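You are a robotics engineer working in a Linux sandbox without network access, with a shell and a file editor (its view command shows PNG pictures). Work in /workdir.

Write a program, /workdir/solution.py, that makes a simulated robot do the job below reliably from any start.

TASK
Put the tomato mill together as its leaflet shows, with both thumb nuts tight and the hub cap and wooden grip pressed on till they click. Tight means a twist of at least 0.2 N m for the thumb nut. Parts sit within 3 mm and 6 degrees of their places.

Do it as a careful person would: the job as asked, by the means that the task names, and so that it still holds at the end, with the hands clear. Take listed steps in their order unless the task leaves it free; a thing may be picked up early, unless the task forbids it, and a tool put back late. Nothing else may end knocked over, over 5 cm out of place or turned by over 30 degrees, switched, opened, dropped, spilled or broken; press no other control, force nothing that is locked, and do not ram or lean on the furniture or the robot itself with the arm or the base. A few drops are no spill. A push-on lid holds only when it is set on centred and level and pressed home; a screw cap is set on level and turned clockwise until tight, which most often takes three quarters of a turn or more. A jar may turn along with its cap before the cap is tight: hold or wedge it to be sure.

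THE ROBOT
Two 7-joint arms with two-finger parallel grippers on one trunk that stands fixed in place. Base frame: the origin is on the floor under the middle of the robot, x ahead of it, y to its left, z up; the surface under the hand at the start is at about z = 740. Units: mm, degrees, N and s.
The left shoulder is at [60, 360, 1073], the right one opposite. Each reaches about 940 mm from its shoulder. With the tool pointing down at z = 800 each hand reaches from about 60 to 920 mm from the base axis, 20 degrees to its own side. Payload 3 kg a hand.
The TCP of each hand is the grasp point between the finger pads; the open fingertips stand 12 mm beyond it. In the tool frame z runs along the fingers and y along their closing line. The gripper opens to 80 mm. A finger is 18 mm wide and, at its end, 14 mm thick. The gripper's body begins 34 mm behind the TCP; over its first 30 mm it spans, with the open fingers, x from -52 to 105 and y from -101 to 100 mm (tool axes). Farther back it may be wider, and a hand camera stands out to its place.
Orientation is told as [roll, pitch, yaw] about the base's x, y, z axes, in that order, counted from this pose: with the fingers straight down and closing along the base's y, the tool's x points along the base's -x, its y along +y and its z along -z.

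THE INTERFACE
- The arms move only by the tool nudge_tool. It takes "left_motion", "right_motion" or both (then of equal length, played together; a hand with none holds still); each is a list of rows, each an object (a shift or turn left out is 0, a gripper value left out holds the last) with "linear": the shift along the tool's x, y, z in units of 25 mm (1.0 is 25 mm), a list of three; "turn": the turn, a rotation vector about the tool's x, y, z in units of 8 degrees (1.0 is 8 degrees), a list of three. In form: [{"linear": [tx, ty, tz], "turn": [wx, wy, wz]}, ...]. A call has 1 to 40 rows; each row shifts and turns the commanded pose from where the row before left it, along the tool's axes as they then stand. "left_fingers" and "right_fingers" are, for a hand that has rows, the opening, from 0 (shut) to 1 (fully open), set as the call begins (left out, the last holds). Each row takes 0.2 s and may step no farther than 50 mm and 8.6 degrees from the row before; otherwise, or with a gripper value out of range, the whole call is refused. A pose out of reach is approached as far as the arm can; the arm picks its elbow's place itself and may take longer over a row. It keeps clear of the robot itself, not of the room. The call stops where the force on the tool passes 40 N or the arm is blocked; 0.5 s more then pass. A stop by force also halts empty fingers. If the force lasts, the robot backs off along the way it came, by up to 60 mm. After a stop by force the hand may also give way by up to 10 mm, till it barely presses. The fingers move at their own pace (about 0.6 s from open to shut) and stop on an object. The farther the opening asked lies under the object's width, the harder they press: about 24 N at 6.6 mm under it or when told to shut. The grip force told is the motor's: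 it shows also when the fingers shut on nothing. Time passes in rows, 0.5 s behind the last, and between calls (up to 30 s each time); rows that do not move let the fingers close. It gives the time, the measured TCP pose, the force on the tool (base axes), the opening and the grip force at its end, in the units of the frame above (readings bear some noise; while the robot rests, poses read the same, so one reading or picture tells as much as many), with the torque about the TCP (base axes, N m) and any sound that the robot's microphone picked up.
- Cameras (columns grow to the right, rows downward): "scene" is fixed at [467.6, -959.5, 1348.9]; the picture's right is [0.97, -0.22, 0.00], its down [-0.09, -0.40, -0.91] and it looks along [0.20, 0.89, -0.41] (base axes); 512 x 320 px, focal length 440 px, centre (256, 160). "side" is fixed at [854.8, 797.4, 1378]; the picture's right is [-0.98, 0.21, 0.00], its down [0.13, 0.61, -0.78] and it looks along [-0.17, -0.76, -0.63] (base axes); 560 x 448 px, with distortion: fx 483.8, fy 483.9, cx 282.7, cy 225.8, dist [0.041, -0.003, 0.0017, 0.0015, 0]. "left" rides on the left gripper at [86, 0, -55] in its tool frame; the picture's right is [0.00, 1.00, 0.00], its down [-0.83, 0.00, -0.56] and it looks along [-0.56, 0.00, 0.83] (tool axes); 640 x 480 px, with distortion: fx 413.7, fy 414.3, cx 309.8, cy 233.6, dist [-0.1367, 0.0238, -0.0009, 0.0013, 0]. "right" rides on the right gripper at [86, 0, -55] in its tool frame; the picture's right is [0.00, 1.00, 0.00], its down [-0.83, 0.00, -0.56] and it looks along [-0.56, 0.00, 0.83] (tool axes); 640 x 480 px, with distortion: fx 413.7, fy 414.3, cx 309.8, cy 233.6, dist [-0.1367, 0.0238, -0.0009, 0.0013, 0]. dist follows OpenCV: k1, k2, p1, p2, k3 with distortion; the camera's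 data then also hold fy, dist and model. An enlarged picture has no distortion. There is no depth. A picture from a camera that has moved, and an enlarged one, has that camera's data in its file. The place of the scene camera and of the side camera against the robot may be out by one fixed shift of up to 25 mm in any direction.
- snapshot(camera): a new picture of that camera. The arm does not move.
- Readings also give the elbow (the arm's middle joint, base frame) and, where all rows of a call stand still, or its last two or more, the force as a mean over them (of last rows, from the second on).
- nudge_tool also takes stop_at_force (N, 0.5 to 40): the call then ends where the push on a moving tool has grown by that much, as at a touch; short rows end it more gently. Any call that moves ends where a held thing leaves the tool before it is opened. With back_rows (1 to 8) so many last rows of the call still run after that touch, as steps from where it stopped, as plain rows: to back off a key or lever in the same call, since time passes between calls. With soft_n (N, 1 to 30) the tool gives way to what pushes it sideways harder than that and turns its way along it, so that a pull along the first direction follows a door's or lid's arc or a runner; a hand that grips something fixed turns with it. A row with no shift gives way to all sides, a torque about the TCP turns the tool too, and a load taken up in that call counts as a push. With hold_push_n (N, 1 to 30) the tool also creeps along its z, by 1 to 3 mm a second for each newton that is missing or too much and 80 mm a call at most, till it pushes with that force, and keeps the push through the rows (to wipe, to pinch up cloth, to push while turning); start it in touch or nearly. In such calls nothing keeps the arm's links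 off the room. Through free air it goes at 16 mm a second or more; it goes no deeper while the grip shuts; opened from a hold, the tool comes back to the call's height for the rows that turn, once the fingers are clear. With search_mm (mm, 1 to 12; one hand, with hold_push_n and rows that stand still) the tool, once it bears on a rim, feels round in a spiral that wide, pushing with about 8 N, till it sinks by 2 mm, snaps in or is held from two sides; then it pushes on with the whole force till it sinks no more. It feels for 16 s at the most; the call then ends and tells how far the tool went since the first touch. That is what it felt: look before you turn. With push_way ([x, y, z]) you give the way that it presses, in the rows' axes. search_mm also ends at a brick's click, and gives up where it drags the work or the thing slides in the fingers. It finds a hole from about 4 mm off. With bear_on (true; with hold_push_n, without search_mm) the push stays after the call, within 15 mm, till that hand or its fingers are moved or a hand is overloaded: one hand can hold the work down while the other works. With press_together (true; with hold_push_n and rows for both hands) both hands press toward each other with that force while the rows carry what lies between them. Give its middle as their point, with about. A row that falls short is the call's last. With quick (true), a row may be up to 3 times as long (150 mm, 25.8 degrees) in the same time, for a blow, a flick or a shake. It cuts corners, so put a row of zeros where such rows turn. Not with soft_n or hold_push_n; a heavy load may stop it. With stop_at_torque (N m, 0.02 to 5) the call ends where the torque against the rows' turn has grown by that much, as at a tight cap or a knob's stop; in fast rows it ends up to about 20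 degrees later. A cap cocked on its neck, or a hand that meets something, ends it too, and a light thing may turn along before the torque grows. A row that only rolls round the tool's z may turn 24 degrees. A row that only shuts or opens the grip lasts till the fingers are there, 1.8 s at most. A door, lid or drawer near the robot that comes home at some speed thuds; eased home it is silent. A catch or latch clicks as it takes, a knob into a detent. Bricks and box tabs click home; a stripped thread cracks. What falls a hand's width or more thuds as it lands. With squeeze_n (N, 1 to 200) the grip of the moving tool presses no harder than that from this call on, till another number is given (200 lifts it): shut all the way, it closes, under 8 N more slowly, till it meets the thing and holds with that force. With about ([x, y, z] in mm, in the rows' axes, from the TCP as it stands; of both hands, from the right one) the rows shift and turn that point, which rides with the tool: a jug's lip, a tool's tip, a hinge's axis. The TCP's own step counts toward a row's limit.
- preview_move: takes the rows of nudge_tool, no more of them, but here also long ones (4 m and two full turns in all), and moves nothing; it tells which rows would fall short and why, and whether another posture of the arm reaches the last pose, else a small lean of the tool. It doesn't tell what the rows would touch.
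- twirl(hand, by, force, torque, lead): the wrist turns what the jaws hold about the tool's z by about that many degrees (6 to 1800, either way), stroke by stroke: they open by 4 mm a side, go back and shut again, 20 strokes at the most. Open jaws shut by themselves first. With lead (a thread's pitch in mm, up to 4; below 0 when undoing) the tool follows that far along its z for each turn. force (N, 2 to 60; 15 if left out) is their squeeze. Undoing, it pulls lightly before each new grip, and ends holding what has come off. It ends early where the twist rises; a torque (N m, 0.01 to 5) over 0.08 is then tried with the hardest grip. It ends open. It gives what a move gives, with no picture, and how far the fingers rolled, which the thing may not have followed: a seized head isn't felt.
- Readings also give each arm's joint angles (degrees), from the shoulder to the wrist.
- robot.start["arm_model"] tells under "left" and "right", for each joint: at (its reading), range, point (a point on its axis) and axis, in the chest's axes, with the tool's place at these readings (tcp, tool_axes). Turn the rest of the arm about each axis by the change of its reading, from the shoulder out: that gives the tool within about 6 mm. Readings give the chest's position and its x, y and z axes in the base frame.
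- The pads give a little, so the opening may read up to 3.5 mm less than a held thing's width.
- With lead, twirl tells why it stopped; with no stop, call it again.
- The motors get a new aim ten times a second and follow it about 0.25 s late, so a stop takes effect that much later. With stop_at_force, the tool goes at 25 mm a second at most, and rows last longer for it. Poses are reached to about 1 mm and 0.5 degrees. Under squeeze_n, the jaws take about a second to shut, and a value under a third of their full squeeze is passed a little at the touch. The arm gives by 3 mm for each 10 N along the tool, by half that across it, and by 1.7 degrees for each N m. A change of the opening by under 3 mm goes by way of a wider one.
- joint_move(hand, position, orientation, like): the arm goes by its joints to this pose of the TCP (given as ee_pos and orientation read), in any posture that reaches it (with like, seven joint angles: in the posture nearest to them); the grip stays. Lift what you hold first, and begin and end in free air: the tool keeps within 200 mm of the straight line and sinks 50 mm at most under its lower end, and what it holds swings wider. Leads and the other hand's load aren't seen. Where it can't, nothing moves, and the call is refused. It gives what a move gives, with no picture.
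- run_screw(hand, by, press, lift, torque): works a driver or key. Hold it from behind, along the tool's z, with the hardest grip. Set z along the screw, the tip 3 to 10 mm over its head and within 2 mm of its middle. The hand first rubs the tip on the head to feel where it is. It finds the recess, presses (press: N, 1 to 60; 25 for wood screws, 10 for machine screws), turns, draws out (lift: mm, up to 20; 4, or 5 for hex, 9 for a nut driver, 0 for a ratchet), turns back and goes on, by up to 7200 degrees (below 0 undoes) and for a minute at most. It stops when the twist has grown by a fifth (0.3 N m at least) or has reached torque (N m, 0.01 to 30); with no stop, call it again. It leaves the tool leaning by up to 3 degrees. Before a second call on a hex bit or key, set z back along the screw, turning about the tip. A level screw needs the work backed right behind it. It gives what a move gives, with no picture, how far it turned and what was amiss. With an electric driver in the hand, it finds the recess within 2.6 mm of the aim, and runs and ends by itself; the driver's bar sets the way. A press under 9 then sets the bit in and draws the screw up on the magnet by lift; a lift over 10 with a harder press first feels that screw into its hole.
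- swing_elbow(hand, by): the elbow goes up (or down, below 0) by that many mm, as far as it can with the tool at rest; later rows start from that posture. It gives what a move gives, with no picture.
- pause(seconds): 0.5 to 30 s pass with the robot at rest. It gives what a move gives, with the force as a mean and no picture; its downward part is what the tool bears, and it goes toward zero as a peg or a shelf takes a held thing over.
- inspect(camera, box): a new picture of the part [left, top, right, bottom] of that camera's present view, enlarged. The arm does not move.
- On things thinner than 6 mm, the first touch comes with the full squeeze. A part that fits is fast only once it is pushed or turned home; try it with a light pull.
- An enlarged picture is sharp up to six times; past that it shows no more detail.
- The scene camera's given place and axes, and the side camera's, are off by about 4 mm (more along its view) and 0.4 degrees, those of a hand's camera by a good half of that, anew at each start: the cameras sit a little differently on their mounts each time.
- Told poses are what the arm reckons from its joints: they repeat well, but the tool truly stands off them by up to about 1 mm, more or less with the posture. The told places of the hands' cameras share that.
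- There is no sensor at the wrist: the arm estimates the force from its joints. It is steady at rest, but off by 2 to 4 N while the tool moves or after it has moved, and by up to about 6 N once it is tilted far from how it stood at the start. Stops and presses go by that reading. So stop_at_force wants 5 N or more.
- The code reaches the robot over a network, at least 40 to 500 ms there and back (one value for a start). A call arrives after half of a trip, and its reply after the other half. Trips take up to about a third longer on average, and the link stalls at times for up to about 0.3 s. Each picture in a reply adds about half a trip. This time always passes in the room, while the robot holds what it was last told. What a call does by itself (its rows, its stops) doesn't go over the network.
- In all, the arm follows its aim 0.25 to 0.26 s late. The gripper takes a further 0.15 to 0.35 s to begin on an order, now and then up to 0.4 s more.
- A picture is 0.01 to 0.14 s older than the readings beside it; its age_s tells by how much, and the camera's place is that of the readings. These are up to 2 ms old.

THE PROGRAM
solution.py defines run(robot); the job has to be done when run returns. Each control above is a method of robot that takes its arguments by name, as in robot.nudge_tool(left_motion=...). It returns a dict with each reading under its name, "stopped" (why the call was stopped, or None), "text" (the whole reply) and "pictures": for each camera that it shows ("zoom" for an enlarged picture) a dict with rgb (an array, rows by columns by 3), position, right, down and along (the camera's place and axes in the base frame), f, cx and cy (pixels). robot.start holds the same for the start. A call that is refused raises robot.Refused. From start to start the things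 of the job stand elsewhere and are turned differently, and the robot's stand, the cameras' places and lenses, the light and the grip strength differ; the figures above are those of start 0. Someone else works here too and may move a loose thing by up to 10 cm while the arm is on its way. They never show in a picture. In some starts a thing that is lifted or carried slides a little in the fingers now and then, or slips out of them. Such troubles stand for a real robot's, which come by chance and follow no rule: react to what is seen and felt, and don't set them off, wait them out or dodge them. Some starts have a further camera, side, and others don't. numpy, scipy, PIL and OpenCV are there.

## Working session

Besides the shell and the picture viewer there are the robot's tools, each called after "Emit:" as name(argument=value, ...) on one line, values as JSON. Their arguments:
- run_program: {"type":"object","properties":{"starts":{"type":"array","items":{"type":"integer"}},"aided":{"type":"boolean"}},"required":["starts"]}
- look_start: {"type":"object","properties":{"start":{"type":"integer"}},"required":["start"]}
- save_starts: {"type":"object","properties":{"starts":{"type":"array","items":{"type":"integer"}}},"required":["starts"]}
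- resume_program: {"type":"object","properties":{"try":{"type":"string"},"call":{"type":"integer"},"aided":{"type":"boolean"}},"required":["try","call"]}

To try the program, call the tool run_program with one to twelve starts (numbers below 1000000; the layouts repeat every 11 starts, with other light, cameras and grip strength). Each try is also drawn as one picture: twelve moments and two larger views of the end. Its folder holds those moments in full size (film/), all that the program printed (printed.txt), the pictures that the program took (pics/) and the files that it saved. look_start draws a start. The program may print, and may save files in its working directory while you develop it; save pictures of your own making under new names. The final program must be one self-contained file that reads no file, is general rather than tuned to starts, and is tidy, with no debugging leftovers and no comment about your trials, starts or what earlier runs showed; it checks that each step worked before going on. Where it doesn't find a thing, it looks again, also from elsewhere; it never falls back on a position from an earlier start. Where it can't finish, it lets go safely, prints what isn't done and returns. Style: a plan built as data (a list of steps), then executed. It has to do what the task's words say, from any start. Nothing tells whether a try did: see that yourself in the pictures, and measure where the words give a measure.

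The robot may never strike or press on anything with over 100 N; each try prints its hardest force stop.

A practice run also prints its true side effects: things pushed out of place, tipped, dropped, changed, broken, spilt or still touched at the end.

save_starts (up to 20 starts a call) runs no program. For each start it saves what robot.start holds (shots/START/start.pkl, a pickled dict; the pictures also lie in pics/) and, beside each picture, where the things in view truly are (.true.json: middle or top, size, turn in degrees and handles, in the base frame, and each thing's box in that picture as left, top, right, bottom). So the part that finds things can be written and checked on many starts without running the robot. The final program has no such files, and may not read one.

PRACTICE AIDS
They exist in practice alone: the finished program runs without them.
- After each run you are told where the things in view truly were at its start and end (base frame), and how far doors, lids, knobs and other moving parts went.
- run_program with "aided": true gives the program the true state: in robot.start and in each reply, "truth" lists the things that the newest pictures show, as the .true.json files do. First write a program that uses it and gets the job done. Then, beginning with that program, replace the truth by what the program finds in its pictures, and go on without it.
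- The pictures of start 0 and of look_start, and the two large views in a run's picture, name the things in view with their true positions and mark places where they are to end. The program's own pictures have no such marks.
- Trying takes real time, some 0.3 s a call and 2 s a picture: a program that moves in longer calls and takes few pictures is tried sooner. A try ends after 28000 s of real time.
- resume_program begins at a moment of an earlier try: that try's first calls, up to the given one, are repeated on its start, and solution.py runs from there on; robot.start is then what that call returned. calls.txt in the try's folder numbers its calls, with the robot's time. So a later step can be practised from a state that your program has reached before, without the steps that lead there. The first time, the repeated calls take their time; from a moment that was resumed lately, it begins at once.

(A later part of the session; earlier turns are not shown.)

```bash
cd /workdir; cat src/i_job.py
```

```text
# ---------------------------------------------------------------- the job

# A part goes on its guide, at a place in the guide's frame. It first meets the mill entry mm above that
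# place and is let go drop mm above it. A long part halts on its way down, to be seen on both posts.
# Where a part catches, it is rubbed round and twisted by so many degrees.
Fitting = namedtuple("Fitting", "action kind guide at entry drop halt twist", defaults=(0, 0, 0))
# A part that can turn is set straight by pinching it where it belongs: at this place in the stand's
# frame, along a line at this angle to the posts' line, where it is so wide.
Pinch = namedtuple("Pinch", "action kind at line width")
Slide = namedtuple("Slide", "action kind")
PLAN = [
    Slide("draw_near", "stand"),
    Fitting("set_in", "cup", "stand", (0, 0, 18), entry=4),
    Fitting("set_in", "bowl", "stand", (0, 0, 78), entry=53, halt=43, twist=0.6),
    Fitting("set_in", "sieve", "bowl", (0, 0, 3), entry=20),
    Fitting("set_in", "spindle", "sieve", (0, 0, 3), entry=28),
    Fitting("set_in", "sleeve", "stand", (POST, 0, 128), entry=48),
    Fitting("set_in", "sleeve", "stand", (-POST, 0, 128), entry=48),
    Fitting("set_in", "spring", "spindle", (0, 0, 24), entry=78, drop=9),
    Fitting("set_in", "bridge", "stand", (0, 0, 150), entry=36, halt=18, twist=0.6),
    Fitting("screw_on", "nut", "stand", (POST, 0, 162), entry=14, drop=7),
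    Fitting("screw_on", "nut", "stand", (-POST, 0, 162), entry=14, drop=7),
    Pinch("true_up", "spindle", (0, 0, 179), line=120, width=10.2),
    Fitting("set_in", "crank", "spindle", (0, 0, 81.5), entry=21, twist=7),
    Fitting("press_on", "grip", "crank", (CRANK, 0, 12), entry=16),
    Pinch("true_up", "crank", (CRANK, 0, 206), line=90, width=24.5),
    Fitting("press_on", "cap", "spindle", (0, 0, 94), entry=8),     # last, since it levels the crank
]
TRIES = 8           # for each step
TIGHT = 0.2         # N m
PITCH = 1.25        # of the posts' thread
# Where the hands look from: over the near half of the table, and then down on its far half.
SURVEYS = [[(side, tool_pose((640, y, 1040), 0, (0, 8, 0))) for side, y in ((0, 300), (0, 130), (1, -20), (1, -190))],
           [(side, tool_pose((x, y, 1030), yaw, (0, -30, 0)))
            for side, x, y, yaw in ((0, 810, 340, -175), (0, 790, 130, -180), (1, 760, 0, 190), (1, 790, -200, 180))]]


def few(points, count=40):
    return points[::len(points) // count + 1]


class Job:
    def __init__(self, robot):
        readings = dict(robot.start)
        self.hands = self.left, self.right = [Hand(robot, name, readings) for name in ("left", "right")]
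        self.bench, self.troubles = Bench(), (Trouble, robot.Refused)

    # ------------------------------------------------------------ moving and looking

    def other(self, hand):
        return self.right if hand is self.left else self.left

    def travel(self, hand, goal, opening=None):
        """Bring the hand over the goal."""
        options = {} if opening is None else {hand.name + "_fingers": min(opening / 80, 1.0)}
        for _ in range(2):
            if hand.twisted:
                hand.untwist()
            poses = route(hand, goal, self.bench.relief([hand.held]))
            if options and hand.aim[2, 3] < poses[0][2, 3] - 20:
                hand.move(poses[:1])
            hand.move(poses, 25 if hand.held else 45, **options)
            if not hand.twisted:
                break

    def park(self, hand):
        if np.linalg.norm((hand.aim - hand.home)[:3, 3]) > 30:
            self.travel(hand, hand.home, 80)

    def take_lookout(self, hand, targets, bodies, beside=False):
        """Bring an empty hand to where it sees the targets; tells whether it could."""
        relief = self.bench.relief([self.other(hand).held], np.vstack([points for points, _ in targets]))
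        for tool in lookouts(hand, self.other(hand), targets, bodies, relief, beside)[:6]:
            poses = route(hand, tool, relief)
            if hand.can_follow(poses[:-1:3] + [poses[-1], tool]):
                self.travel(hand, tool, 80)
                hand.move([tool])
                return True
        return False

    def look(self, hand, points=None):
        view = hand.look(points)
        view.blockers = self.other(hand).bodies()
        return view

    def look_round(self, hand):
        gone = self.bench.recheck([self.look(hand)], 230)
        if gone:
            raise Trouble("the " + " and the ".join(part.kind for part in gone) + " can't be seen where last found")

    def look_close(self, hand, part):
        result = self.bench.refit(part, [self.look(hand, part.points())])
        if not result.good and (result.quality < 0.3 or flat((result.pose - part.pose)[:3, 3]) > 3):
            part.lose(part.pose)
            raise Trouble(f"the {part.kind} can't be seen where last found")
        self.bench.put(part, result.pose)

    def see_held(self, hand, view):
        """Find how the part sits in the fingers; it may have slid down or swung in them."""
        part = hand.held
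        sag = 1.5 if part.width < 6 else 0.6
        spread = (1, sag * 0.6, 3, sag, 2.5, 1.5 if part.period else 0)

        def fit_after(slid, swung):
            T = raised(hand.tool @ pose(turn=swung * Y) @ hand.grasp, -slid)
            result = fit([(part.shape, T)], [view], spread, self.bench.bodies([part]), (4, 1.5, 1), hand.tool)
            return result._replace(edges=result.edges - 0.006 * (slid + abs(swung)))

        result = best_fit(fit_after(slid, 0) for slid in (0, 5, 10))
        if result.quality < 0.45:
            result = best_fit([result] + [fit_after(slid, swung) for slid in (0, 5) for swung in (-18, -12, -6, 6, 12, 18)])
        if result.quality > 0.3:
            hand.grasp = inverse(hand.tool) @ part.fit_turn(result.pose, [view], self.bench.bodies([part]))
        return result.quality > 0.25

    # ------------------------------------------------------------ finding the parts

    def calibrate(self, hand, views):
        hand.grey = np.mean([table_grey(view) for view in views], 0)
        mount, found = find_mount(views)
        hand.mount = mount if found > 0.65 else CAMERA
        for view in views:
            view.grey = hand.grey
            view.mount_at(hand.mount)

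    def survey(self, step):
        """Look the table over from above; look closer, and again from elsewhere, while a part is missing."""
        bench, views = self.bench, []
        for stops in SURVEYS:
            for side, goal in stops:
                hand = self.hands[side]
                self.park(self.other(hand))
                self.travel(hand, goal, 80)
                views.append(self.look(hand))
            for hand in self.hands:
                if hand.grey is None:
                    self.calibrate(hand, [view for view in views if view.hand == hand.name])
            bench.recheck(views)
            sweeps = [Sweep(views, *AREA, cell) for cell in (1.5, 3)]
            if bench.table is None:
                bench.search(sweeps)
            if bench.table is None and len(bench.known()) > 5:
                bench.read_table(views[:4])
            for part in bench.missing():
                self.track_down(part, sweeps, step)
            if not bench.missing():
                break
        if not bench.mapped and len(bench.known()) > 5:
            bench.read_table(views[:4])

    def track_down(self, part, sweeps, step):
        """Take a close look at the places where a missing part may be, its guide among them."""
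        bench = self.bench
        sightings = bench.sightings(part, sweeps, part.rest_poses())
        if part is bench.stand and sightings and sightings[0].fit.quality > 0.33:
            bench.put(part, sightings[0].fit.pose)
        looks = [(sighting.merit, functools.partial(self.seek_on_table, part, sighting.fit.pose))
                 for sighting in sightings[:3] if sighting.merit > 0.4]
        if part.kind == step.kind and isinstance(step, Fitting):
            looks.append((0.65, functools.partial(self.seek_on_guide, part, step)))
        for _, seek in sorted(looks, key=lambda look: -look[0]):
            if part.pose is None and bench.stand.pose is not None:
                seek()

    def seek_on_table(self, part, T):
        points = part.points(T)
        for hand in sorted(self.hands, key=lambda hand: flat(T[:3, 3] - hand.shoulder)):
            self.park(self.other(hand))
            if self.take_lookout(hand, [(few(points), [])], self.bench.bodies()):
                result = self.bench.turned_best(part, [self.look(hand, np.vstack([points - 8, points + 8]))], T)
                return self.bench.put(part, result.pose) if result.good else part.lose(T)

    def seek_on_guide(self, part, step):
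        views, _ = self.views_of(step, part, self.seat(step, height=step.entry / 2), self.face_seat(step, part))
        angles = range(0, part.period, 10) if part.period in (120, 360) else [0]
        result = best_fit(self.fit_on_guide(step, part, views, angle) for angle in angles)
        crown = result.pose[2, 3] + 0.6 * part.shape.high[2]
        top = fit([(part.shape, result.pose)], views, [0.5] * 6, self.bench.mill_bodies(), (1.5, 1),
                  near=lambda points: points[:, 2] > crown)
        if result.good and top.good:
            part.pose = result.pose

    # ------------------------------------------------------------ picking up and putting down

    def pick(self, part, hold):
        hand, part.pose = hold.hand, hold.start
        self.park(self.other(hand))
        self.travel(hand, raised(backed(hold.tool), 27), part.width + SPARE)
        self.look_round(hand)
        hand.move([raised(backed(part.pose @ hold.grasp), 27)])
        self.look_close(hand, part)
        tool = part.pose @ hold.grasp
        hand.move([raised(backed(tool), 27), raised(backed(tool), 8)], 12)
        hand.feel(backed(tool), 9, 5) or hand.feel(tool, 9, 5)
        if np.linalg.norm((hand.aim - tool)[:3, 3]) > 2.5:
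            hand.move([backed(hand.aim)], 10)
            raise Trouble(f"the fingers met something on their way to the {part.kind}")
        hand.fingers(0)
        if abs((closed := hand.width) - part.width) > 3:
            hand.fingers(part.width + SPARE)
            hand.move([backed(hand.aim)], 10)
            part.lose(part.pose)
            raise Trouble(f"the fingers closed to {closed} mm on the {part.kind}")
        hand.held, hand.grasp, part.clicked = part, inverse(hold.grasp), False
        if not self.lift(hand):
            self.let_go(hand)
            raise Trouble(f"the {part.kind} is stuck")
        self.see_held(hand, self.look(hand, part.points(hand.tool @ hand.grasp)))

    def lift(self, hand):
        """Lift the held part off the table, or ease it off the mill; tells whether it came free."""
        points = hand.held.points(hand.tool @ hand.grasp)
        rise = max(-Relief(self.bench.mill_points()).gap(points, 2), 0) + 14
        top = raised(hand.aim, rise)
        for _ in range(3):
            if not hand.feel(top, 14, 4):
                return True
            hand.rub(raised(hand.aim, 1), 1.2, 1)
        return False

    def let_go(self, hand):
        """Open the fingers and draw them back; the part is taken to stay where it is."""
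        part, hand.held = hand.held, None
        part.pose = hand.tool @ hand.grasp
        hand.fingers(part.width + SPARE)
        hand.move([backed(hand.aim), raised(backed(hand.aim), 27)], 10)

    def free_spot(self, hand):
        """A spot for the held part, where it stands the right way up if that can be done."""
        part = hand.held
        places = Places(self.bench, Room(self.bench, part), self.left, NOTHING, True)
        hold = Hold(0, hand, inverse(hand.grasp), None, hand.aim, set())
        for rank in range(len(part.rests)):
            if (spot := places.best(hold, rank)).cost < np.inf:
                return spot
        raise Trouble(f"there is no free spot for the {part.kind}")

    def set_down(self, hand, spot):
        part = hand.held
        tool = raised(spot.tool, TABLE - part.shape.bottom(spot.tool @ hand.grasp))
        self.travel(hand, raised(tool, 12))
        hand.move([raised(tool, 12)], 20)
        if not hand.feel(raised(tool, -6)):
            raise Trouble(f"the {part.kind} didn't meet the table")
        hand.feel(raised(hand.aim, 0.5), 20)
        self.let_go(hand)
        part.pose = spot.settled

    def gets_there(self, hand, tool):
        easy = hand.strain(tool) == 0 and tilt_of(tool) > 150
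        return easy or hand.can_follow([raised(hand.aim, max(HIGH - hand.aim[2, 3], 0)),
                                        raised(backed(tool), HIGH - tool[2, 3]), backed(tool), tool])

    def plan_shift(self, part, reserved, anywhere):
        """A hold by which the part can be taken to a spot, as near upright as may be, and that spot; else a push."""
        for rank, clearing in itertools.product(range(len(part.rests)), (False, True)):
            room = Room(self.bench, part, clearing)
            places, plans = Places(self.bench, room, self.left, reserved, anywhere), []
            holds = sorted((hold for hand in self.hands for hold in room.holds(hand, part.pose)),
                           key=lambda hold: hold.cost + toll(hold.others))
            holds = (hold for hold in holds
                     if set_downs(part, inverse(hold.grasp), rank) and self.gets_there(hold.hand, hold.tool))
            for tried, hold in enumerate(itertools.islice(holds, 8)):
                spot = places.best(hold, rank)
                plans += [(hold, spot)] * int(spot.cost < np.inf)
                if plans and tried >= 2:
                    break
            if plans:
                return min(plans, key=lambda plan: plan[0].cost + plan[1].cost)
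        for push in pushes(self.bench, self.hands, part)[:8]:
            if self.gets_there(push.hand, push.tool):
                return None, push
        raise Trouble(f"neither hand can get at the {part.kind}")

    def shift(self, part, reserved=NOTHING, depth=0):
        """Take a part to a free spot outside the reserved space, first clearing what is in the way."""
        for _ in range(3):
            hold, plan = self.plan_shift(part, reserved, depth > 0)
            if plan.others and depth < 3:
                for other in sorted(plan.others, key=lambda other: -other.shape.high[2]):
                    self.shift(other, np.vstack([reserved, plan.room]), depth + 1)
            elif plan.others:
                break
            elif hold is None:
                return self.push(part, plan)
            else:
                self.pick(part, hold)
                return self.set_down(hold.hand, plan)
        raise Trouble(f"the way to the {part.kind} can't be cleared")

    def push(self, part, push):
        """Push a part that neither hand can grasp out of its tight place."""
        hand, grasp = push.hand, inverse(part.pose) @ push.tool
        self.park(self.other(hand))
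< truncated lines 297-433 >
...e the held part against its guide, so that the grasp tells the tool's pose for the seat."""
        hand, part, others = self.left, self.left.held, self.bench.mill_bodies
        views, T = self.views_of(step, part, hand.tool @ hand.grasp, watchers)
        spread = (1.5, 1.5, 2, 0.4 if part.shape.radius < 30 else 1, 1.2, 1 if part.period else 0)
        result = fit([(part.shape, T)], views, spread, others(), (3, 1.2, 0.8), hand.tool)
        return inverse(hand.tool) @ part.fit_turn(result.pose if result.good else T, views, others())

    def lower(self, step, goal):
        """Lower the tool to the goal, rubbing the part free where it catches; tells whether it got there."""
        hand, rubs, last = self.left, 0, np.inf
        for _ in range(3 if step.halt else 8):
            hand.feel(raised(goal, 0 if step.kind == "spring" else -2.5))
            short = hand.tool[2, 3] - goal[2, 3]
            rubs, last = rubs + 1 if last - short < 2 else 0, short
            if short < (3.5 if step.action == "press_on" else 1.8) or "snap" in hand.heard:
                return True
            if rubs > 1:
                break
            hand.rub(nudged(goal, (short - 2.5) * self.seat(step)[:3, 2]), 1.5 + 0.6 * rubs, step.twist)
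        return False

    def bring_on(self, step):
        """Carry the step's part over its seat and lower it there; the left hand still holds it."""
        hand, angle = self.left, self.fetch(step)
        part, hover, hand.heard = hand.held, step.entry - step.drop + 7, ""
        goal = lambda height=0: self.seat(step, angle, step.drop + height)
        over = goal(hover + 6) @ inverse(hand.grasp)
        self.travel(hand, over)
        hand.move([over], 12)
        watchers, size = self.watch(step, part) if part.shape.radius > 55 else [hand], part.shape.radius
        for attempt in range(6):
            grip = inverse(self.line_up(step, watchers))
            above, beside = self.gap(part, hand.tool @ inverse(grip), goal())
            if -4 < above < (4.5 if step.action == "press_on" else 2 + 0.02 * size) and beside < 2.7 + 0.02 * size:
                return watchers
            tool = goal() @ grip
            if attempt == 5 or np.linalg.norm(lean_of(tool) - lean_of(over)) > 12 or hand.strain(tool) == np.inf:
                break
            height = hover if attempt == 3 else min(above + 3, hover)
            if attempt:
                hand.feel(raised(hand.aim, max(tool[2, 3] + height - hand.aim[2, 3], 1)), 12)
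                hand.aim = hand.tool
            hand.move([goal(height) @ grip], 4)
            if attempt == 0:
                hand.move([goal(height - 3) @ grip], 2)
            halt = step.halt if height > step.halt + 7 else 0
            if not self.lower(step, goal(halt) @ grip) and len(watchers) == 1:
                watchers = self.watch(step, part)
            if "snap" in hand.heard:
                return watchers
        raise Trouble(f"the {part.kind} doesn't go home")

    def fit_on_guide(self, step, part, views, angle):
        """The best fit of the part, so turned, at its seat or caught anywhere above it."""
        spread, others = (1.5, 1.5, 2, 1.5, 1.5, 4 if part.period else 0), self.bench.mill_bodies()
        results = [fit([(part.shape, raised(self.settled(step, angle), height))], views, spread, others, (3.5, 1.2, 0.8))
                   for height in range(0, step.entry + 5, 5)]
        result = max(results, key=lambda result: result.quality + 0.08 * (result is results[0]))
        return result._replace(pose=part.fit_turn(result.pose, views, others))

    def sits(self, step, part, T, slack=0):
        """Whether the part, in the pose T, is at the step's seat or at most slack mm above."""
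        T = part.turned_over(T) if part.flips and T[2, 2] < 0 else T
        above, beside = self.gap(part, T, self.settled(step, self.turn_on_mill(T)))
        slack += 6 if part.kind == "spring" else 2.6 + 0.02 * part.shape.radius       # a spring's coils look alike
        return -4 < above < slack and beside < 3.5

    def turn_on_mill(self, T):
        return heading(T[:3, 0]) - heading(self.bench.mill[:3, 0])

    def lying_on(self, step, slack=0):
        """The loose part that is already at this step's seat, if there is one."""
        return next((part for part in self.bench.loose()
                     if part.kind == step.kind and self.sits(step, part, part.pose, slack)), None)

    def confirm(self, step, part, watchers):
        """See that the part, let go, sits in its place, and note it as fitted."""
        turns = part.period and not step.halt       # what sits on both posts can't turn
        angle, part.pose = self.turn_on_mill(part.pose) if turns else 0, None
        views, _ = self.views_of(step, part, self.seat(step, angle), watchers)
        result = self.fit_on_guide(step, part, views, angle)
        if result.quality < 0.25 or not self.sits(step, part, result.pose):
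            raise Trouble(f"the {part.kind} isn't seen sitting in its place")
        T = self.settled(step, wrap(self.turn_on_mill(result.pose), part.period) if turns else 0)
        part.pose, part.fitted = nudged(T, (result.pose - T)[:3, 3] * (1, 1, 0)), True

    def face_seat(self, step, part):
        """Bring the empty left hand to where it sees the step's seat; tells the hands that see it."""
        self.park(self.right)
        if not self.take_lookout(self.left, [(few(part.points(self.seat(step))), [])], self.bench.mill_bodies()):
            raise Trouble(f"there is no view of the {part.kind}'s place")
        return [self.left]

    # ------------------------------------------------------------ the steps

    def plan_drag(self):
        """How to slide the stand, by its ring, till the left hand can work upright over both posts.

        Tells the tool's pose, the shift, the space that is swept and the loose parts that lie in it.
        """
        hand, stand, relief = self.left, self.bench.stand, self.bench.relief()
        posts = apply(stand.pose, [(POST, 0, 0), (-POST, 0, 0)]) - hand.shoulder
        if max(flat(post) for post in posts) < 784:
            return None, np.zeros(3), stand.points(), []
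        options = []
        for angle in heading(-posts.mean(0)) + np.arange(-48, 49, 12):
            way = towards(angle)
            far = next(far for far in range(5, 302) if far > 300 or max(flat(post + far * way) for post in posts) < 774)
            swept = np.vstack([stand.points() + way * share * far for share in np.linspace(0, 1, 6)])
            tree = cKDTree(swept[:, :2])
            others = [part for part in self.bench.loose() if tree.query(part.points()[:, :2])[0].min() < 9]
            if tree.query(self.bench.clutter[:, :2])[0].min(initial=np.inf) > 9:
                for flip in (90, -90):
                    tool = tool_pose(stand.pose[:3, 3] + 45.1 * way + 31 * Z, angle + flip)
                    cost = awkwardness(hand, raised(tool, 5), stand.width + SPARE, relief) + far
                    options.append((cost + toll(others) / 2, tool, far * way, swept, others))
        best = min(options, key=lambda option: option[0], default=[np.inf])
        if best[0] == np.inf:
            raise Trouble("the stand can't be slid nearer")
        return best[1:]

    def walled_in(self, part):
        """Whether the growing mill will keep the hands from a part that they can get at now."""
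        if flat(part.middle() - self.bench.mill[:3, 3] - self.bench.slide) > 110 + 1.1 * part.shape.radius:
            return False
        rooms = (Room(self.bench, part, True, later) for later in (False, True))
        now, later = (min((hold.cost for hand in self.hands for hold in room.holds(hand, part.pose)), default=1e3)
                      for room in rooms)
        return later > now + 40

    def draw_near(self, step):
        for _ in range(8):
            tool, self.bench.slide, swept, others = self.plan_drag()
            others += [part for part in self.bench.loose() if not others and self.walled_in(part)]
            if others:
                self.shift(others[0], swept, 1)
            elif tool is not None:
                self.drag(inverse(self.bench.stand.pose) @ tool, self.bench.slide)
            else:
                return
        raise Trouble("the stand doesn't come near enough")

    def drag(self, grasp, way):
        hand, stand = self.left, self.bench.stand
        self.park(self.right)
        self.travel(hand, raised(stand.pose @ grasp, 60), 22)
        self.look_round(hand)
        hand.move([raised(stand.pose @ grasp, 60)])
        self.look_close(hand, stand)
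        tool = stand.pose @ grasp
        hand.move([raised(tool, 60), raised(tool, 10)], 15)
        hand.feel(raised(tool, -6))
        if abs(hand.tool[2, 3] - tool[2, 3]) < 3:
            hand.feel(raised(hand.aim, 0.8), 20)
            hand.fingers(0)
            if 2 < hand.width < 7:
                hand.feel(nudged(hand.aim, way), 25, 4)
            hand.fingers(22)
        self.bench.put(stand, nudged(stand.pose, (hand.tool - tool)[:3, 3] * (1, 1, 0)))
        self.find_again(hand, stand)

    def set_in(self, step):
        if part := self.lying_on(step):
            watchers = self.face_seat(step, part)
        else:
            watchers, part = self.bring_on(step), self.left.held
            self.let_go(self.left)
        self.confirm(step, part, watchers)

    def press_on(self, step):
        hand = self.left
        if (part := self.lying_on(step)) and part.clicked:
            return self.confirm(step, part, self.face_seat(step, part))
        watchers, part = self.bring_on(step), hand.held
        for force in (12, 20, 30):
            if "snap" not in hand.heard:
                hand.feel(raised(hand.aim, -12), force, 1.5)
        part.clicked = "snap" in hand.heard
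        if not part.clicked:
            raise Trouble(f"the {part.kind} doesn't click")
        self.let_go(hand)
        self.confirm(step, part, watchers)

    def screw_on(self, step):
        hand = self.left
        if part := self.lying_on(step, step.drop):
            self.park(self.right)
            over = tool_pose(self.seat(step)[:3, 3] + 60 * Z, -40)
            self.travel(hand, over, part.width + SPARE)
            hand.move([over])
            self.views_of(step, part, part.pose, [hand])
        else:
            self.bring_on(step)
            part, hand.held = hand.held, None
            part.pose = hand.tool @ hand.grasp
            hand.fingers(part.width + 8)
            self.park(self.right)
        seat, yaw, height = self.seat(step)[:3, 3], yaw_of(hand.aim), part.pose[2, 3]
        for _ in range(7):
            hand.move([tool_pose((*seat[:2], max(height, seat[2]) + 15), yaw)], 4)
            reply = hand.call("twirl", hand=hand.name, by=1800, force=25, torque=TIGHT + 0.15, lead=PITCH)
            hand.aim, yaw = hand.tool, yaw_of(hand.tool)
            height -= PITCH * reply["fingers rolled"] / 360
            if reply["stopped"] or height < seat[2] - 1.5:
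                self.twist(part, seat + 15 * Z, TIGHT + 0.35)       # as tight as the pads can make it
                if self.twist(part, seat + 15 * Z, TIGHT):
                    break
        else:
            hand.move([raised(hand.aim, 45)], 10)
            part.pose = None
            raise Trouble("the nut doesn't get tight")
        hand.move([raised(hand.aim, 45)], 10)
        self.confirm(step, part, [hand])

    def twist(self, part, at, torque):
        """Twist a nut clockwise with the hardest grip; tells whether it resists with this torque."""
        hand = self.left
        hand.move([tool_pose(at, 20)], 4)
        hand.fingers(0)
        gripped = abs(hand.width - part.width) < 3
        resists = gripped and hand.follow([nudged(hand.aim, turn=-angle * Z) for angle in range(4, 68, 4)],
                                          stop_at_torque=torque)
        hand.fingers(part.width + SPARE)
        return "torque" in (resists or "")

    def true_up(self, step):
        hand, part = self.left, self.bench.fitted(step.kind)
        place = lambda: tool_pose(apply(self.bench.mill, step.at), heading(self.bench.mill[:3, 0]) + step.line - 90)
        self.park(self.right)
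        self.travel(hand, raised(place(), 45), step.width + SPARE + 6)
        hand.move([raised(place(), 45)])
        turn, tool = self.askew(part), place()
        hand.move([raised(tool, 30)], 8)
        if not hand.feel(tool, 8, 3):
            hand.fingers(0)
            if abs(hand.width - step.width) < 2:
                part.pose = nudged(part.pose, turn=-turn * Z)
            hand.fingers(step.width + SPARE)
        hand.move([raised(tool, 45)], 10)
        if abs(self.askew(part)) > 5:
            raise Trouble(f"the {part.kind} doesn't stay straight")

    def askew(self, part):
        """By how many degrees a part on the mill is seen to be turned from where it belongs."""
        view = self.look(self.left, part.points())
        result = self.bench.refit(self.bench.stand, [view])
        if result.edges < 0.28:
            raise Trouble("the mill can't be seen where last found")
        self.bench.put(self.bench.stand, result.pose)
        self.refit_rider(part, view)
        return wrap(self.turn_on_mill(part.pose), part.period)

    # ------------------------------------------------------------ carrying the plan out

    def clear_hands(self):
        """Put what the hands hold on the table; a part that is stuck on the mill is left there."""
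        if not self.right.held:
            self.park(self.right)
        for hand in self.hands:
            if hand.held and self.lift(hand):
                self.park(self.other(hand))
                self.set_down(hand, self.free_spot(hand))
            elif hand.held:
                self.let_go(hand)

    def carry_out(self, step):
        """Do a step, taking stock anew after each trouble; tells whether it got done."""
        for attempt in range(TRIES):
            try:
                if attempt or self.bench.table is None:
                    self.clear_hands()
                    self.survey(step)
                if self.bench.stand.pose is None or self.bench.table is None:
                    raise Trouble("the stand can't be found")
                getattr(self, step.action)(step)
                return True
            except self.troubles as trouble:
                print(f"{step.kind}: {trouble}")
        return False

    def finish(self):
        """Leave the hands empty and clear of the table."""
        for action in (self.clear_hands, lambda: self.park(self.right), lambda: self.park(self.left)):
            try:
                action()
            except self.troubles as trouble:
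                print(trouble)


def run(robot):
    job = Job(robot)
    undone = list(itertools.dropwhile(job.carry_out, PLAN))
    job.finish()
    print("Not done: " + ", ".join(step.kind for step in undone) if undone else "The mill is put together.")
```

```bash
cd /workdir; sed -n 295,436p src/i_job.py
```

```text
        hand, grasp = push.hand, inverse(part.pose) @ push.tool
        self.park(self.other(hand))
        self.travel(hand, push.tool, 80)
        self.look_round(hand)
        hand.fingers(0)
        tool = part.pose @ grasp
        hand.move([raised(tool, 45), raised(tool, 22)], 25)
        if not hand.feel(tool, 8, 3):
            hand.feel(nudged(tool, push.shift + STANDOFF * unit(push.shift)), 12, 4)
            moved = (hand.tool - tool)[:3, 3] * (1, 1, 0)
            part.pose = nudged(part.pose, unit(moved) * max(flat(moved) - STANDOFF, 0))
            hand.move([nudged(hand.aim, -4 * unit(moved))], 4)
        self.find_again(hand, part)

    def find_again(self, hand, part):
        """Lift the hand off a thing that it has slid over the table, and see where that now stands."""
        hand.move([raised(hand.aim, 60)], 15)
        self.travel(hand, hand.aim, 80)
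        views = [self.look(hand)]
        result = best_fit(self.bench.refit(part, views, nudged(part.pose, turn=angle * Z)) for angle in (0, -4, 4))
        if not result.good:
            part.pose = None
            raise Trouble(f"the {part.kind} can't be seen where it was slid to")
        self.bench.put(part, result.pose)

    # ------------------------------------------------------------ putting a part on the mill

    def seat(self, step, angle=0, height=0):
        """The pose of the step's part at its seat or so high over it, turned by this angle from the stand."""
        guide = self.bench.fitted(step.guide).pose
        square = nudged(guide @ pose(step.at), turn=(heading(self.bench.mill[:3, 0]) - heading(guide[:3, 0])) * Z)
        return square @ pose(height * Z, angle * Z)

    def settled(self, step, angle):
        """The pose that the part comes to rest in at its seat."""
        droop = DROOPS.get(step.kind, 0)
        return self.seat(step, angle, 0.2 * droop) @ pose(turn=droop * Y)

    def plan_fit(self, part, step):
        """The easiest way for the left hand to take the part to its seat: cost, hold and the seat's turn."""
        hand, room, seat = self.left, Room(self.bench, part), self.seat(step)
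        best, costs = (np.inf, None, None), {}
        for hold in room.holds(hand, part.pose, fitting=True) if part.upright() else []:
            for angle in range(0, 360, part.period or 15):
                tool = seat @ pose(step.drop * Z, angle * Z) @ hold.grasp
                key = tuple(np.round(tool[:3], 1).ravel())
                if key not in costs:
                    costs[key] = (room.hindrance(hand, tool)[0] + hand.strain(raised(tool, step.entry + 14))
                                  + 0.3 * abs(wrap(yaw_of(tool) + 40)))
                cost = (hold.cost + costs[key] + 0.08 * abs(hand.yaw(tool) - hand.yaw(hold.tool))
                        + 0.02 * flat((hold.tool - seat)[:3, 3]))
                best = min(best, (cost, hold, angle), key=lambda option: option[0])
        return best

    def fetch(self, step):
        """Get a part for this step into the left hand; tells the turn with which it is to sit."""
        for _ in range(5):
            parts = [part for part in self.bench.loose() if part.kind == step.kind]
            if not parts:
                raise Trouble(f"no {step.kind} can be found")
            cost, hold, angle, part = min(((*self.plan_fit(part, step), part) for part in parts), key=lambda plan: plan[0])
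            if cost < np.inf:
                self.pick(part, hold)
                return angle
            self.shift(max(parts, key=lambda part: (part.upright(), -flat(part.middle() - self.left.shoulder))))
        raise Trouble(f"the {step.kind} can't be brought to hand")

    def contact(self, step, part):
        """A test for points that lie near the last stretch of the part's way to its seat."""
        tree = cKDTree(np.vstack([part.points(self.seat(step, height=height))
                                  for height in np.linspace(step.drop, step.entry, 4)]))
        return lambda points: tree.query(points, distance_upper_bound=22)[0] < 22

    def watch(self, step, part):
        """Send the right hand to where it sees the part and its guide from the side; tells the hands that see them."""
        guide, held = self.bench.fitted(step.guide), (part.shape, self.left.tool @ self.left.grasp)
        spots = guide.points()[self.contact(step, part)(guide.points())]
        targets = [(few(spots[spots[:, 2] > spots[:, 2].max() - 25]), [held]),
                   (few(part.points(held[1])), [(guide.shape, guide.pose)])]
        bodies = self.bench.bodies(self.bench.loose() + [guide]) + self.left.bodies()
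        try:
            if self.take_lookout(self.right, targets, bodies, beside=True):
                return self.hands
        except self.troubles:
            self.park(self.right)
        return [self.left]

    def views_of(self, step, part, T, watchers):
        """Close views of the part at about T and of its guide, each shifted so that the guide lies as believed."""
        bench, guide = self.bench, self.bench.fitted(step.guide)
        points = np.vstack([part.points(T), guide.points()[self.contact(step, part)(guide.points())]])
        points = np.vstack([points + 12 * way for way in (X, -X, Y, -Y, Z, -2 * Z)])
        views = [self.look(hand, points) for hand in watchers]
        if self.left.held:
            if not self.see_held(self.left, views[0]):
                raise Trouble(f"the {part.kind} can't be made out between the fingers")
            T = self.left.tool @ self.left.grasp
        cover, kept = [(part.shape, T)], []
        rest = lambda: bench.bodies(bench.loose() + [guide])
        for view in views:
            first = view is views[0]
            whole = fit([(guide.shape, guide.pose)] + rest(), [view], (2.5, 2.5, 0.3 if first else 2, 0, 0, 0.4),
                        cover, (7, 2.5, 1.2))
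            if whole.edges < 0.28:
                if first:
                    raise Trouble("the mill can't be seen where last found")
                continue
            if first:
                bench.put(bench.stand, whole.pose @ inverse(guide.pose) @ bench.mill)
                if guide is not bench.stand:
                    self.refit_rider(guide, view, cover)
            else:
                view.shift(guide.pose @ inverse(whole.pose))
            close = fit([(guide.shape, guide.pose)], [view], (1, 1, 0.7, 0, 0, 0.3), cover + rest(), (2.5, 1, 0.7),
                        near=self.contact(step, part))
            if close.edges > 0.35:
                view.shift(guide.pose @ inverse(close.pose))
            kept.append(view)
        return kept, T

    def refit_rider(self, part, view, cover=()):
        """Follow a fitted part within the play that it has on the mill."""
        others, droop = self.bench.bodies(self.bench.loose() + [part]) + list(cover), DROOPS.get(part.kind, 0)
        spread = (1, 1, 0.3, 0, droop, 5 if part.period else 0)
        result = fit([(part.shape, part.pose)], [view], spread, others, (4, 1.5, 1), part.pose)
        T = part.fit_turn(result.pose, [view], others)
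        result = fit([(part.shape, T)], [view], spread, others, (3, 1.2, 0.8), T) if part.kind in CORES else result
        if result.good:
            pitch = turn_of(inverse(part.pose) @ result.pose) * Y * (droop > 0)
            part.pose = slid_to(part.pose, result.pose) @ pose(turn=pitch)

    def gap(self, part, T, goal):
        """How far the part in the pose T stands above the goal at most, and how far beside it."""
        off = part.points(T) - part.points(goal)
        beside = np.linalg.norm(off[:, :2], axis=1).max() if part.period else flat((T - goal)[:3, 3])
        return off[:, 2].max(), beside

    def line_up(self, step, watchers):
        """Measure the held part against its guide, so that the grasp tells the tool's pose for the seat."""
        hand, part, others = self.left, self.left.held, self.bench.mill_bodies
        views, T = self.views_of(step, part, hand.tool @ hand.grasp, watchers)
        spread = (1.5, 1.5, 2, 0.4 if part.shape.radius < 30 else 1, 1.2, 1 if part.period else 0)
```

```bash
cd /workdir; cat src/e_hands.py src/f_parts.py
```

```text
# ---------------------------------------------------------------- the hands


class Trouble(Exception):
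    """Something didn't go as meant; the step may be tried again after a new look round."""


DOWN = pose(turn=(0, 180, 0))


def tool_pose(at, yaw, lean=(0, 0, 0)):
    """The fingers straight down at this yaw, then leant over by a level rotation vector."""
    return pose(at, lean) @ pose(turn=(0, 0, yaw)) @ DOWN


def lean_of(T):
    return unit(np.cross(T[:3, 2], Z)) * (180 - tilt_of(T))


def yaw_of(T):
    return heading((pose(turn=-lean_of(T)) @ T @ DOWN)[:3, 0])


def raised(T, height):
    return nudged(T, (0, 0, height))


class Hand:
    """One arm with its gripper and camera. aim is the pose that it was last told to take."""

    def __init__(self, robot, name, readings):
        self.robot, self.name, self.readings = robot, name, readings
        model = robot.start["arm_model"][name]
        self.shoulder = robot.start["chest position"] + np.array(model["point"][1]) @ robot.start["chest axes"]
        self.side = np.sign(self.shoulder[1])
        self.rolls = np.sort(-np.sign(np.dot(model["axis"][6], model["tool_axes"][2])) * np.array(model["range"][6]))
        self.home = tool_pose(self.shoulder + (400, -20 * self.side, 30), 0)
        self.posture = list(readings[name + "_joint angles"])
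        self.aim, self.mount, self.grey = self.tool, CAMERA, None
        self.held, self.grasp, self.heard = None, None, ""
        self.wide = View(robot.start["pictures"][name], name, self.tool, self.width)

    @property
    def tool(self):
        T = pose(self.readings[self.name + "_ee_pos"])
        T[:3, :3] = Rotation.from_euler("xyz", self.readings[self.name + "_orientation"], degrees=True).as_matrix()
        return T @ DOWN

    @property
    def width(self):
        return self.readings[self.name + "_width"]

    @property
    def twisted(self):
        """Whether the shoulder has wound itself toward its stop, which shortens the arm's reach."""
        return abs(self.readings[self.name + "_joint angles"][0]) > 105

    def bodies(self):
        return [(PALM, self.tool)] + finger_bodies(self.tool, self.width)

    def call(self, control, **arguments):
        reply = getattr(self.robot, control)(**arguments)
        self.readings.update({key: value for key, value in reply.items() if key.startswith(("left_", "right_"))})
        self.heard += str(reply.get("heard") or "")
        return reply

    def yaw(self, T):
        """The yaw of a pose, counted the way that the wrist can turn to it."""
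        straight = heading(T[:3, 3] - self.shoulder) + self.rolls.mean()
        return straight + wrap(yaw_of(T) - straight)

    def reach(self, T):
        """The way from the shoulder to the wrist's middle joint in this pose."""
        flange = T[:3, 3] - 210 * T[:3, 2] - self.shoulder
        return flange - 88 * unit(flange - (flange @ T[:3, 2]) * T[:3, 2])

    def forearm(self, T):
        """Points on the underside of the wrist and the forearm in this pose."""
        reach = self.reach(T)
        across, back = unit(np.cross(T[:3, 2], reach)), 0.42 * Z - 0.9 * unit(reach * (1, 1, 0))
        middles = np.array([(-50, 0), (0, 0), (50, 0), *itertools.product((-25, 25), (50, 100, 150))]) @ [across, back]
        return (self.shoulder + reach + middles[:, None] + BALL).reshape(-1, 3)

    def strain(self, T):
        """How awkward a pose is for the arm; infinite where it is out of reach."""
        stretch = np.linalg.norm(self.reach(T))
        roll = self.yaw(T) - heading(T[:3, 3] - self.shoulder)
        spare = min(roll - self.rolls[0], self.rolls[1] - roll)
        apart = flat(T[:3, 3] - 200 * T[:3, 2] - self.home[:3, 3] * (1, -1, 1))      # from the other hand at rest
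        if not 280 < stretch < 715 or spare < 10 or apart < 245:
            return np.inf
        return 2 * max(stretch - 695, 0) + 0.7 * max(35 - spare, 0)

    def line(self, start, goal, pace, swing=8):
        """Poses after start up to goal, at most pace mm and swing degrees apart."""
        a, b = (np.r_[T[:3, 3], lean_of(T), self.yaw(T)] for T in (start, goal))
        change = b - a
        count = max(np.linalg.norm(change[:3]) / pace, (np.linalg.norm(change[3:6]) + abs(change[6])) / swing, 1)
        count = int(np.ceil(count - 1e-6))
        return [tool_pose(p[:3], p[6], p[3:6]) for p in a + np.outer(np.arange(1, count + 1) / count, change)]

    def path(self, corners, pace, swing=8):
        return [T for a, b in zip([self.aim] + corners, corners) for T in self.line(a, b, pace, swing)]

    def rows(self, poses):
        steps = [inverse(a) @ b for a, b in zip([self.aim] + poses, poses)]
        return {self.name + "_motion": [{"linear": (s[:3, 3] / 25).tolist(), "turn": (turn_of(s) / 8).tolist()}
                                        for s in steps]}

    def can_follow(self, corners):
        """Ask the robot whether the arm gets through these poses."""
        return "fall short" not in self.call("preview_move", **self.rows(self.path(corners, 400, 60)))["text"]

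    def follow(self, poses, **options):
        """Go through the poses; tells why the arm stopped, if it did."""
        while poses:
            piece, poses = poses[:40], poses[40:]
            stopped = self.call("nudge_tool", **self.rows(piece), **options)["stopped"]
            emptied = "left the tool" in (stopped or "")
            if self.held and (emptied or self.width < 0.5 * self.held.width):
                part, self.held, self.aim = self.held, None, self.tool
                part.pose = None
                raise Trouble(f"the {part.kind} slipped out of the fingers")
            if emptied:     # late news of a slip that is already known
                self.aim = self.tool
                poses = piece[np.argmin([np.linalg.norm(T - self.aim) for T in piece]):] + poses
            elif stopped:
                way = unit(piece[-1][:3, 3] - self.aim[:3, 3])
                straight = "stop_at_force" in options
                self.aim = nudged(self.aim, way * (way @ (self.tool - self.aim)[:3, 3])) if straight else self.tool
                return stopped
            else:
                self.aim = piece[-1]
        return None

    def move(self, corners, pace=45, **options):
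        """Move through free air, and take what the arm ends off its aim into the reckoning."""
        stopped = self.follow(self.path(corners, pace), **options)
        shift, turn = (self.tool - self.aim)[:3, 3], turn_of(self.tool @ inverse(self.aim))
        self.aim = nudged(self.aim, shift - 0.6 * np.clip(shift, -0.8, 0.8), turn - 0.6 * np.clip(turn, -0.4, 0.4))
        if stopped or np.linalg.norm(shift) > 12:
            raise Trouble(f"the {self.name} hand didn't get where it was sent ({stopped or 'out of reach'})")

    def untwist(self):
        """Go home by the joints, in the posture of the start."""
        self.move([raised(self.aim, max(self.home[2, 3] - self.aim[2, 3], 0))])
        reply = self.call("joint_move", hand=self.name, position=self.home[:3, 3].tolist(), orientation=[0, 0, 0],
                          like=self.posture)
        self.aim = self.tool if reply["stopped"] else self.home

    def feel(self, goal, force=6, pace=2):
        """Move straight to the goal, gently; tells whether a touch ended the move."""
        return bool(self.follow(self.path([goal], pace), stop_at_force=force))

    def rub(self, middle, radius, twist):
        """Go once round a small level circle, twisting to and fro."""
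        self.follow([nudged(middle, radius * towards(angle), Z * twist * np.sin(np.radians(2 * angle)))
                     for angle in range(0, 360, 24)] + [middle] * 2)

    def fingers(self, opening):
        """Open to so many mm, or shut with 0."""
        self.follow([self.aim] * (3 if opening == 0 else 2), **{self.name + "_fingers": min(opening / 80, 1.0)})

    def look(self, points=None):
        """A picture of all that the camera sees, or an enlarged one of these points."""
        if points is None:
            picture = self.call("snapshot", camera=self.name)["pictures"][self.name]
        else:
            spots = np.clip(self.wide.project(apply(self.wide.tool @ inverse(self.tool), points)), 0, self.wide.size)
            half = np.array([4, 3]) * np.clip((np.ptp(spots, axis=0) / (8, 6)).max() + 7, 14, 80)
            middle = np.clip((spots.min(0) + spots.max(0)) / 2, half, self.wide.size - half)
            frame = [int(round(v)) for v in (*(middle - half), *(middle + half))]
            picture = self.call("inspect", camera=self.name, box=frame)["pictures"]["zoom"]
        return View(picture, self.name, self.tool, self.width, self.mount, self.grey)


# ---------------------------------------------------------------- the parts and how they are held

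Grasp = namedtuple("Grasp", "pose cost fits")       # the tool's pose in the part's frame; fits: good for fitting it
# period: the turn about its axis that brings a part back to the same look (0: round); flips: both ends are
# alike; rests: the directions in its own frame that may point up when it lies on the table, the right one first.
Kind = namedtuple("Kind", "period flips rests width grasps")
PITCHES = (0, 13, 26, 38, 45, 64, 77, 90, 103, 116, 154, 167)


def pinches(heights, back, spins=range(0, 360, 15), pitches=PITCHES):
    """Grasps across a part's axis, from above or pitched about the line that the fingers close on."""
    return [Grasp(pose((0, 0, height), (0, 0, spin)) @ pose(turn=(0, sign * pitch, 0)) @ DOWN @ pose((0, 0, -behind)),
                  8 * rank + 6 * (behind > back), pitch == 0)
            for rank, height in enumerate(heights) for spin in spins for pitch in pitches
            for sign in ((1, -1) if pitch else (1,)) for behind in ((back, 8) if pitch else (back,))]


def bar_pinches(offsets, height, back):
    """Grasps across a bar, at its middle or, when that can't be got at, farther along."""
    return [Grasp(pose((sign * offset, 0, height), (0, sign * pitch, 0)) @ DOWN @ pose((0, 0, -back), (0, 0, flip)),
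                  1.3 * offset + pitch, offset == pitch == 0)
            for offset in offsets for sign in (1, -1) for pitch in PITCHES[:5] for flip in (0, 180)]


def rim_pinches(radius, height, lean, spins):
    """Grasps of a wall from above."""
    return [Grasp(pose(turn=(0, 0, spin)) @ pose((0, radius, height), (-lean, 0, 0)) @ DOWN @ pose(turn=(0, 0, flip)),
                  0, True) for spin in spins for flip in (0, 180)]


KINDS = {
    "stand": Kind(180, False, [Z], 4, []),
    "bridge": Kind(180, True, [Z], 28, bar_pinches((0, 12, 25, 45, 70), 8, 6)),
    "bowl": Kind(180, False, [Z], 4, rim_pinches(59.7, 46, 24, (-15, 0, 15, 165, 180, 195))),
    "cup": Kind(0, False, [Z], 3, rim_pinches(39.5, 50, 0, range(0, 360, 15))),
    "spindle": Kind(120, False, [Z], 14, pinches([71, 58], 3)),
    "sieve": Kind(0, False, [Z], 11, pinches([17], 3, pitches=PITCHES[:5])),
    "crank": Kind(360, False, [Z], 24.5, pinches([9.5], 6, (-30, -15, 0, 15, 30, 150, 165, 180, 195, 210), PITCHES[:3])),
    "grip": Kind(0, False, [Z, X, -Z], 24, pinches([26, 12], 6)),
    "nut": Kind(0, False, [Z, X, -Z], 26.5, pinches([9], 6)),
    "sleeve": Kind(0, True, [Z, X], 18.5, pinches([16], 6)),
    "cap": Kind(0, False, [Z, X, -Z], 20, pinches([8.5], 6)),
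    "spring": Kind(0, True, [Z, X], 20, pinches([35], 5)),
}
CORES = {"bowl": 65, "crank": 16}       # the radius of a round body that tells nothing of a part's turn
DROOPS = {"crank": 3}                   # by about how many degrees a fitted part hangs down in its play
SPARE = 14      # how much wider than a part the fingers open


class Part:
    """A part of the mill. Its pose is None while it isn't known."""

    def __init__(self, kind):
        self.kind, self.shape = kind, SHAPES[kind]
        self.period, self.flips, self.rests, self.width, self.grasps = KINDS[kind]
        self.pose, self.fitted, self.clicked = None, False, False
        self.decoys = []        # places where it was looked for in vain

    def points(self, T=None):
        return apply(self.pose if T is None else T, self.shape.cloud)

    def middle(self):
        return apply(self.pose, self.shape.middle)

    def lose(self, T):
        """Note that the part isn't in the pose T, where it was thought to be."""
        self.pose = None
        self.decoys.append(apply(T, self.shape.middle))

    def resting(self, turned, floor=TABLE):
        """The pose raised or lowered till the part just touches the floor."""
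        return raised(turned, floor - self.shape.bottom(turned))

    def rest_poses(self, floor=TABLE):
        """Each way that the part may lie, with the turn after which it looks the same."""
        poses = [pose(turn=unit(np.cross(up, Z) + 1e-6 * Y) * np.degrees(np.arccos(up[2]))) for up in self.rests]
        return [(self.resting(T, floor), self.period if abs(T[2, 2]) > 0.999 else 180 if self.flips else 360) for T in poses]

    def turned_over(self, T):
        return T @ pose(2 * self.shape.middle * Z, (0, 180, 0))

    def upright(self):
        return abs(self.pose[2, 2]) > 0.95 if self.flips else self.pose[2, 2] > 0.95

    def fit_turn(self, T, views, others):
        """The pose T turned about the part's axis as its ears or its arm show."""
        if self.kind not in CORES:
            return T
        result = best_fit(fit([(self.shape, T @ pose(turn=angle * Z))], views, (0.4, 0.4, 0.4, 0.3, 0.7, 3), others,
                              (3, 1.2, 0.8), T, lambda points: np.hypot(*(points - T[:3, 3]).T[:2]) > CORES[self.kind])
                          for angle in (0, -5, 5, -10, 10))
        return result.pose if result.good else T


@functools.cache
def finger_points(opening):
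    return np.vstack([apply(T, shape.cloud) for shape, T in finger_bodies(np.eye(4), opening)])


def hand_points(opening):
    return np.vstack([finger_points(round(opening)), PALM.cloud])


class Relief:
    """How high the things on the table stand, cell by cell."""
    CELL, LOW, SHAPE = 2, np.array([380, -560]), (340, 560)

    def __init__(self, points):
        self.heights = {0: np.full(self.SHAPE, TABLE, np.float32)}
        np.maximum.at(self.heights[0], self.cells(points), points[:, 2].astype(np.float32))

    @classmethod
    def cells(cls, points):
        cells = np.clip(((points[..., :2] - cls.LOW) / cls.CELL).astype(int), 0, np.subtract(cls.SHAPE, 1))
        return cells[..., 0], cells[..., 1]

    @classmethod
    def inland(cls, points):
        """How far each cell lies inside the hull of the points."""
        outline = cv2.convexHull(np.stack(cls.cells(points)[::-1], 1).astype(np.int32))
        return cls.CELL * cv2.distanceTransform(cv2.fillConvexPoly(np.zeros(cls.SHAPE, np.uint8), outline, 1), cv2.DIST_L2, 3)

    def widened(self, berth):
        """The heights with each thing grown by berth mm to all sides."""
        if berth not in self.heights:
            x, y = np.indices((berth // self.CELL * 2 + 1,) * 2) - berth // self.CELL
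            disc = np.hypot(x, y) < berth / self.CELL + 0.5
            self.heights[berth] = cv2.dilate(self.heights[0], disc.astype(np.uint8))
        return self.heights[berth]

    def gap(self, points, berth):
        """The least height of the points over anything within berth mm of them."""
        return float((points[:, 2] - self.widened(berth)[self.cells(points)]).min())

    def crowding(self, tool, opening):
        """How tight it is for the open hand to come down to this pose; infinite where it doesn't fit."""
        fingers, palm = apply(tool, finger_points(round(opening))), apply(tool, PALM.cloud)
        for cost, berth in ((0, 14), (6, 8), (20, 4), (45, 2)):
            if self.gap(fingers, berth) > 0.8 and self.gap(palm, berth + 4) > 3.5:
                return cost
        return np.inf
```

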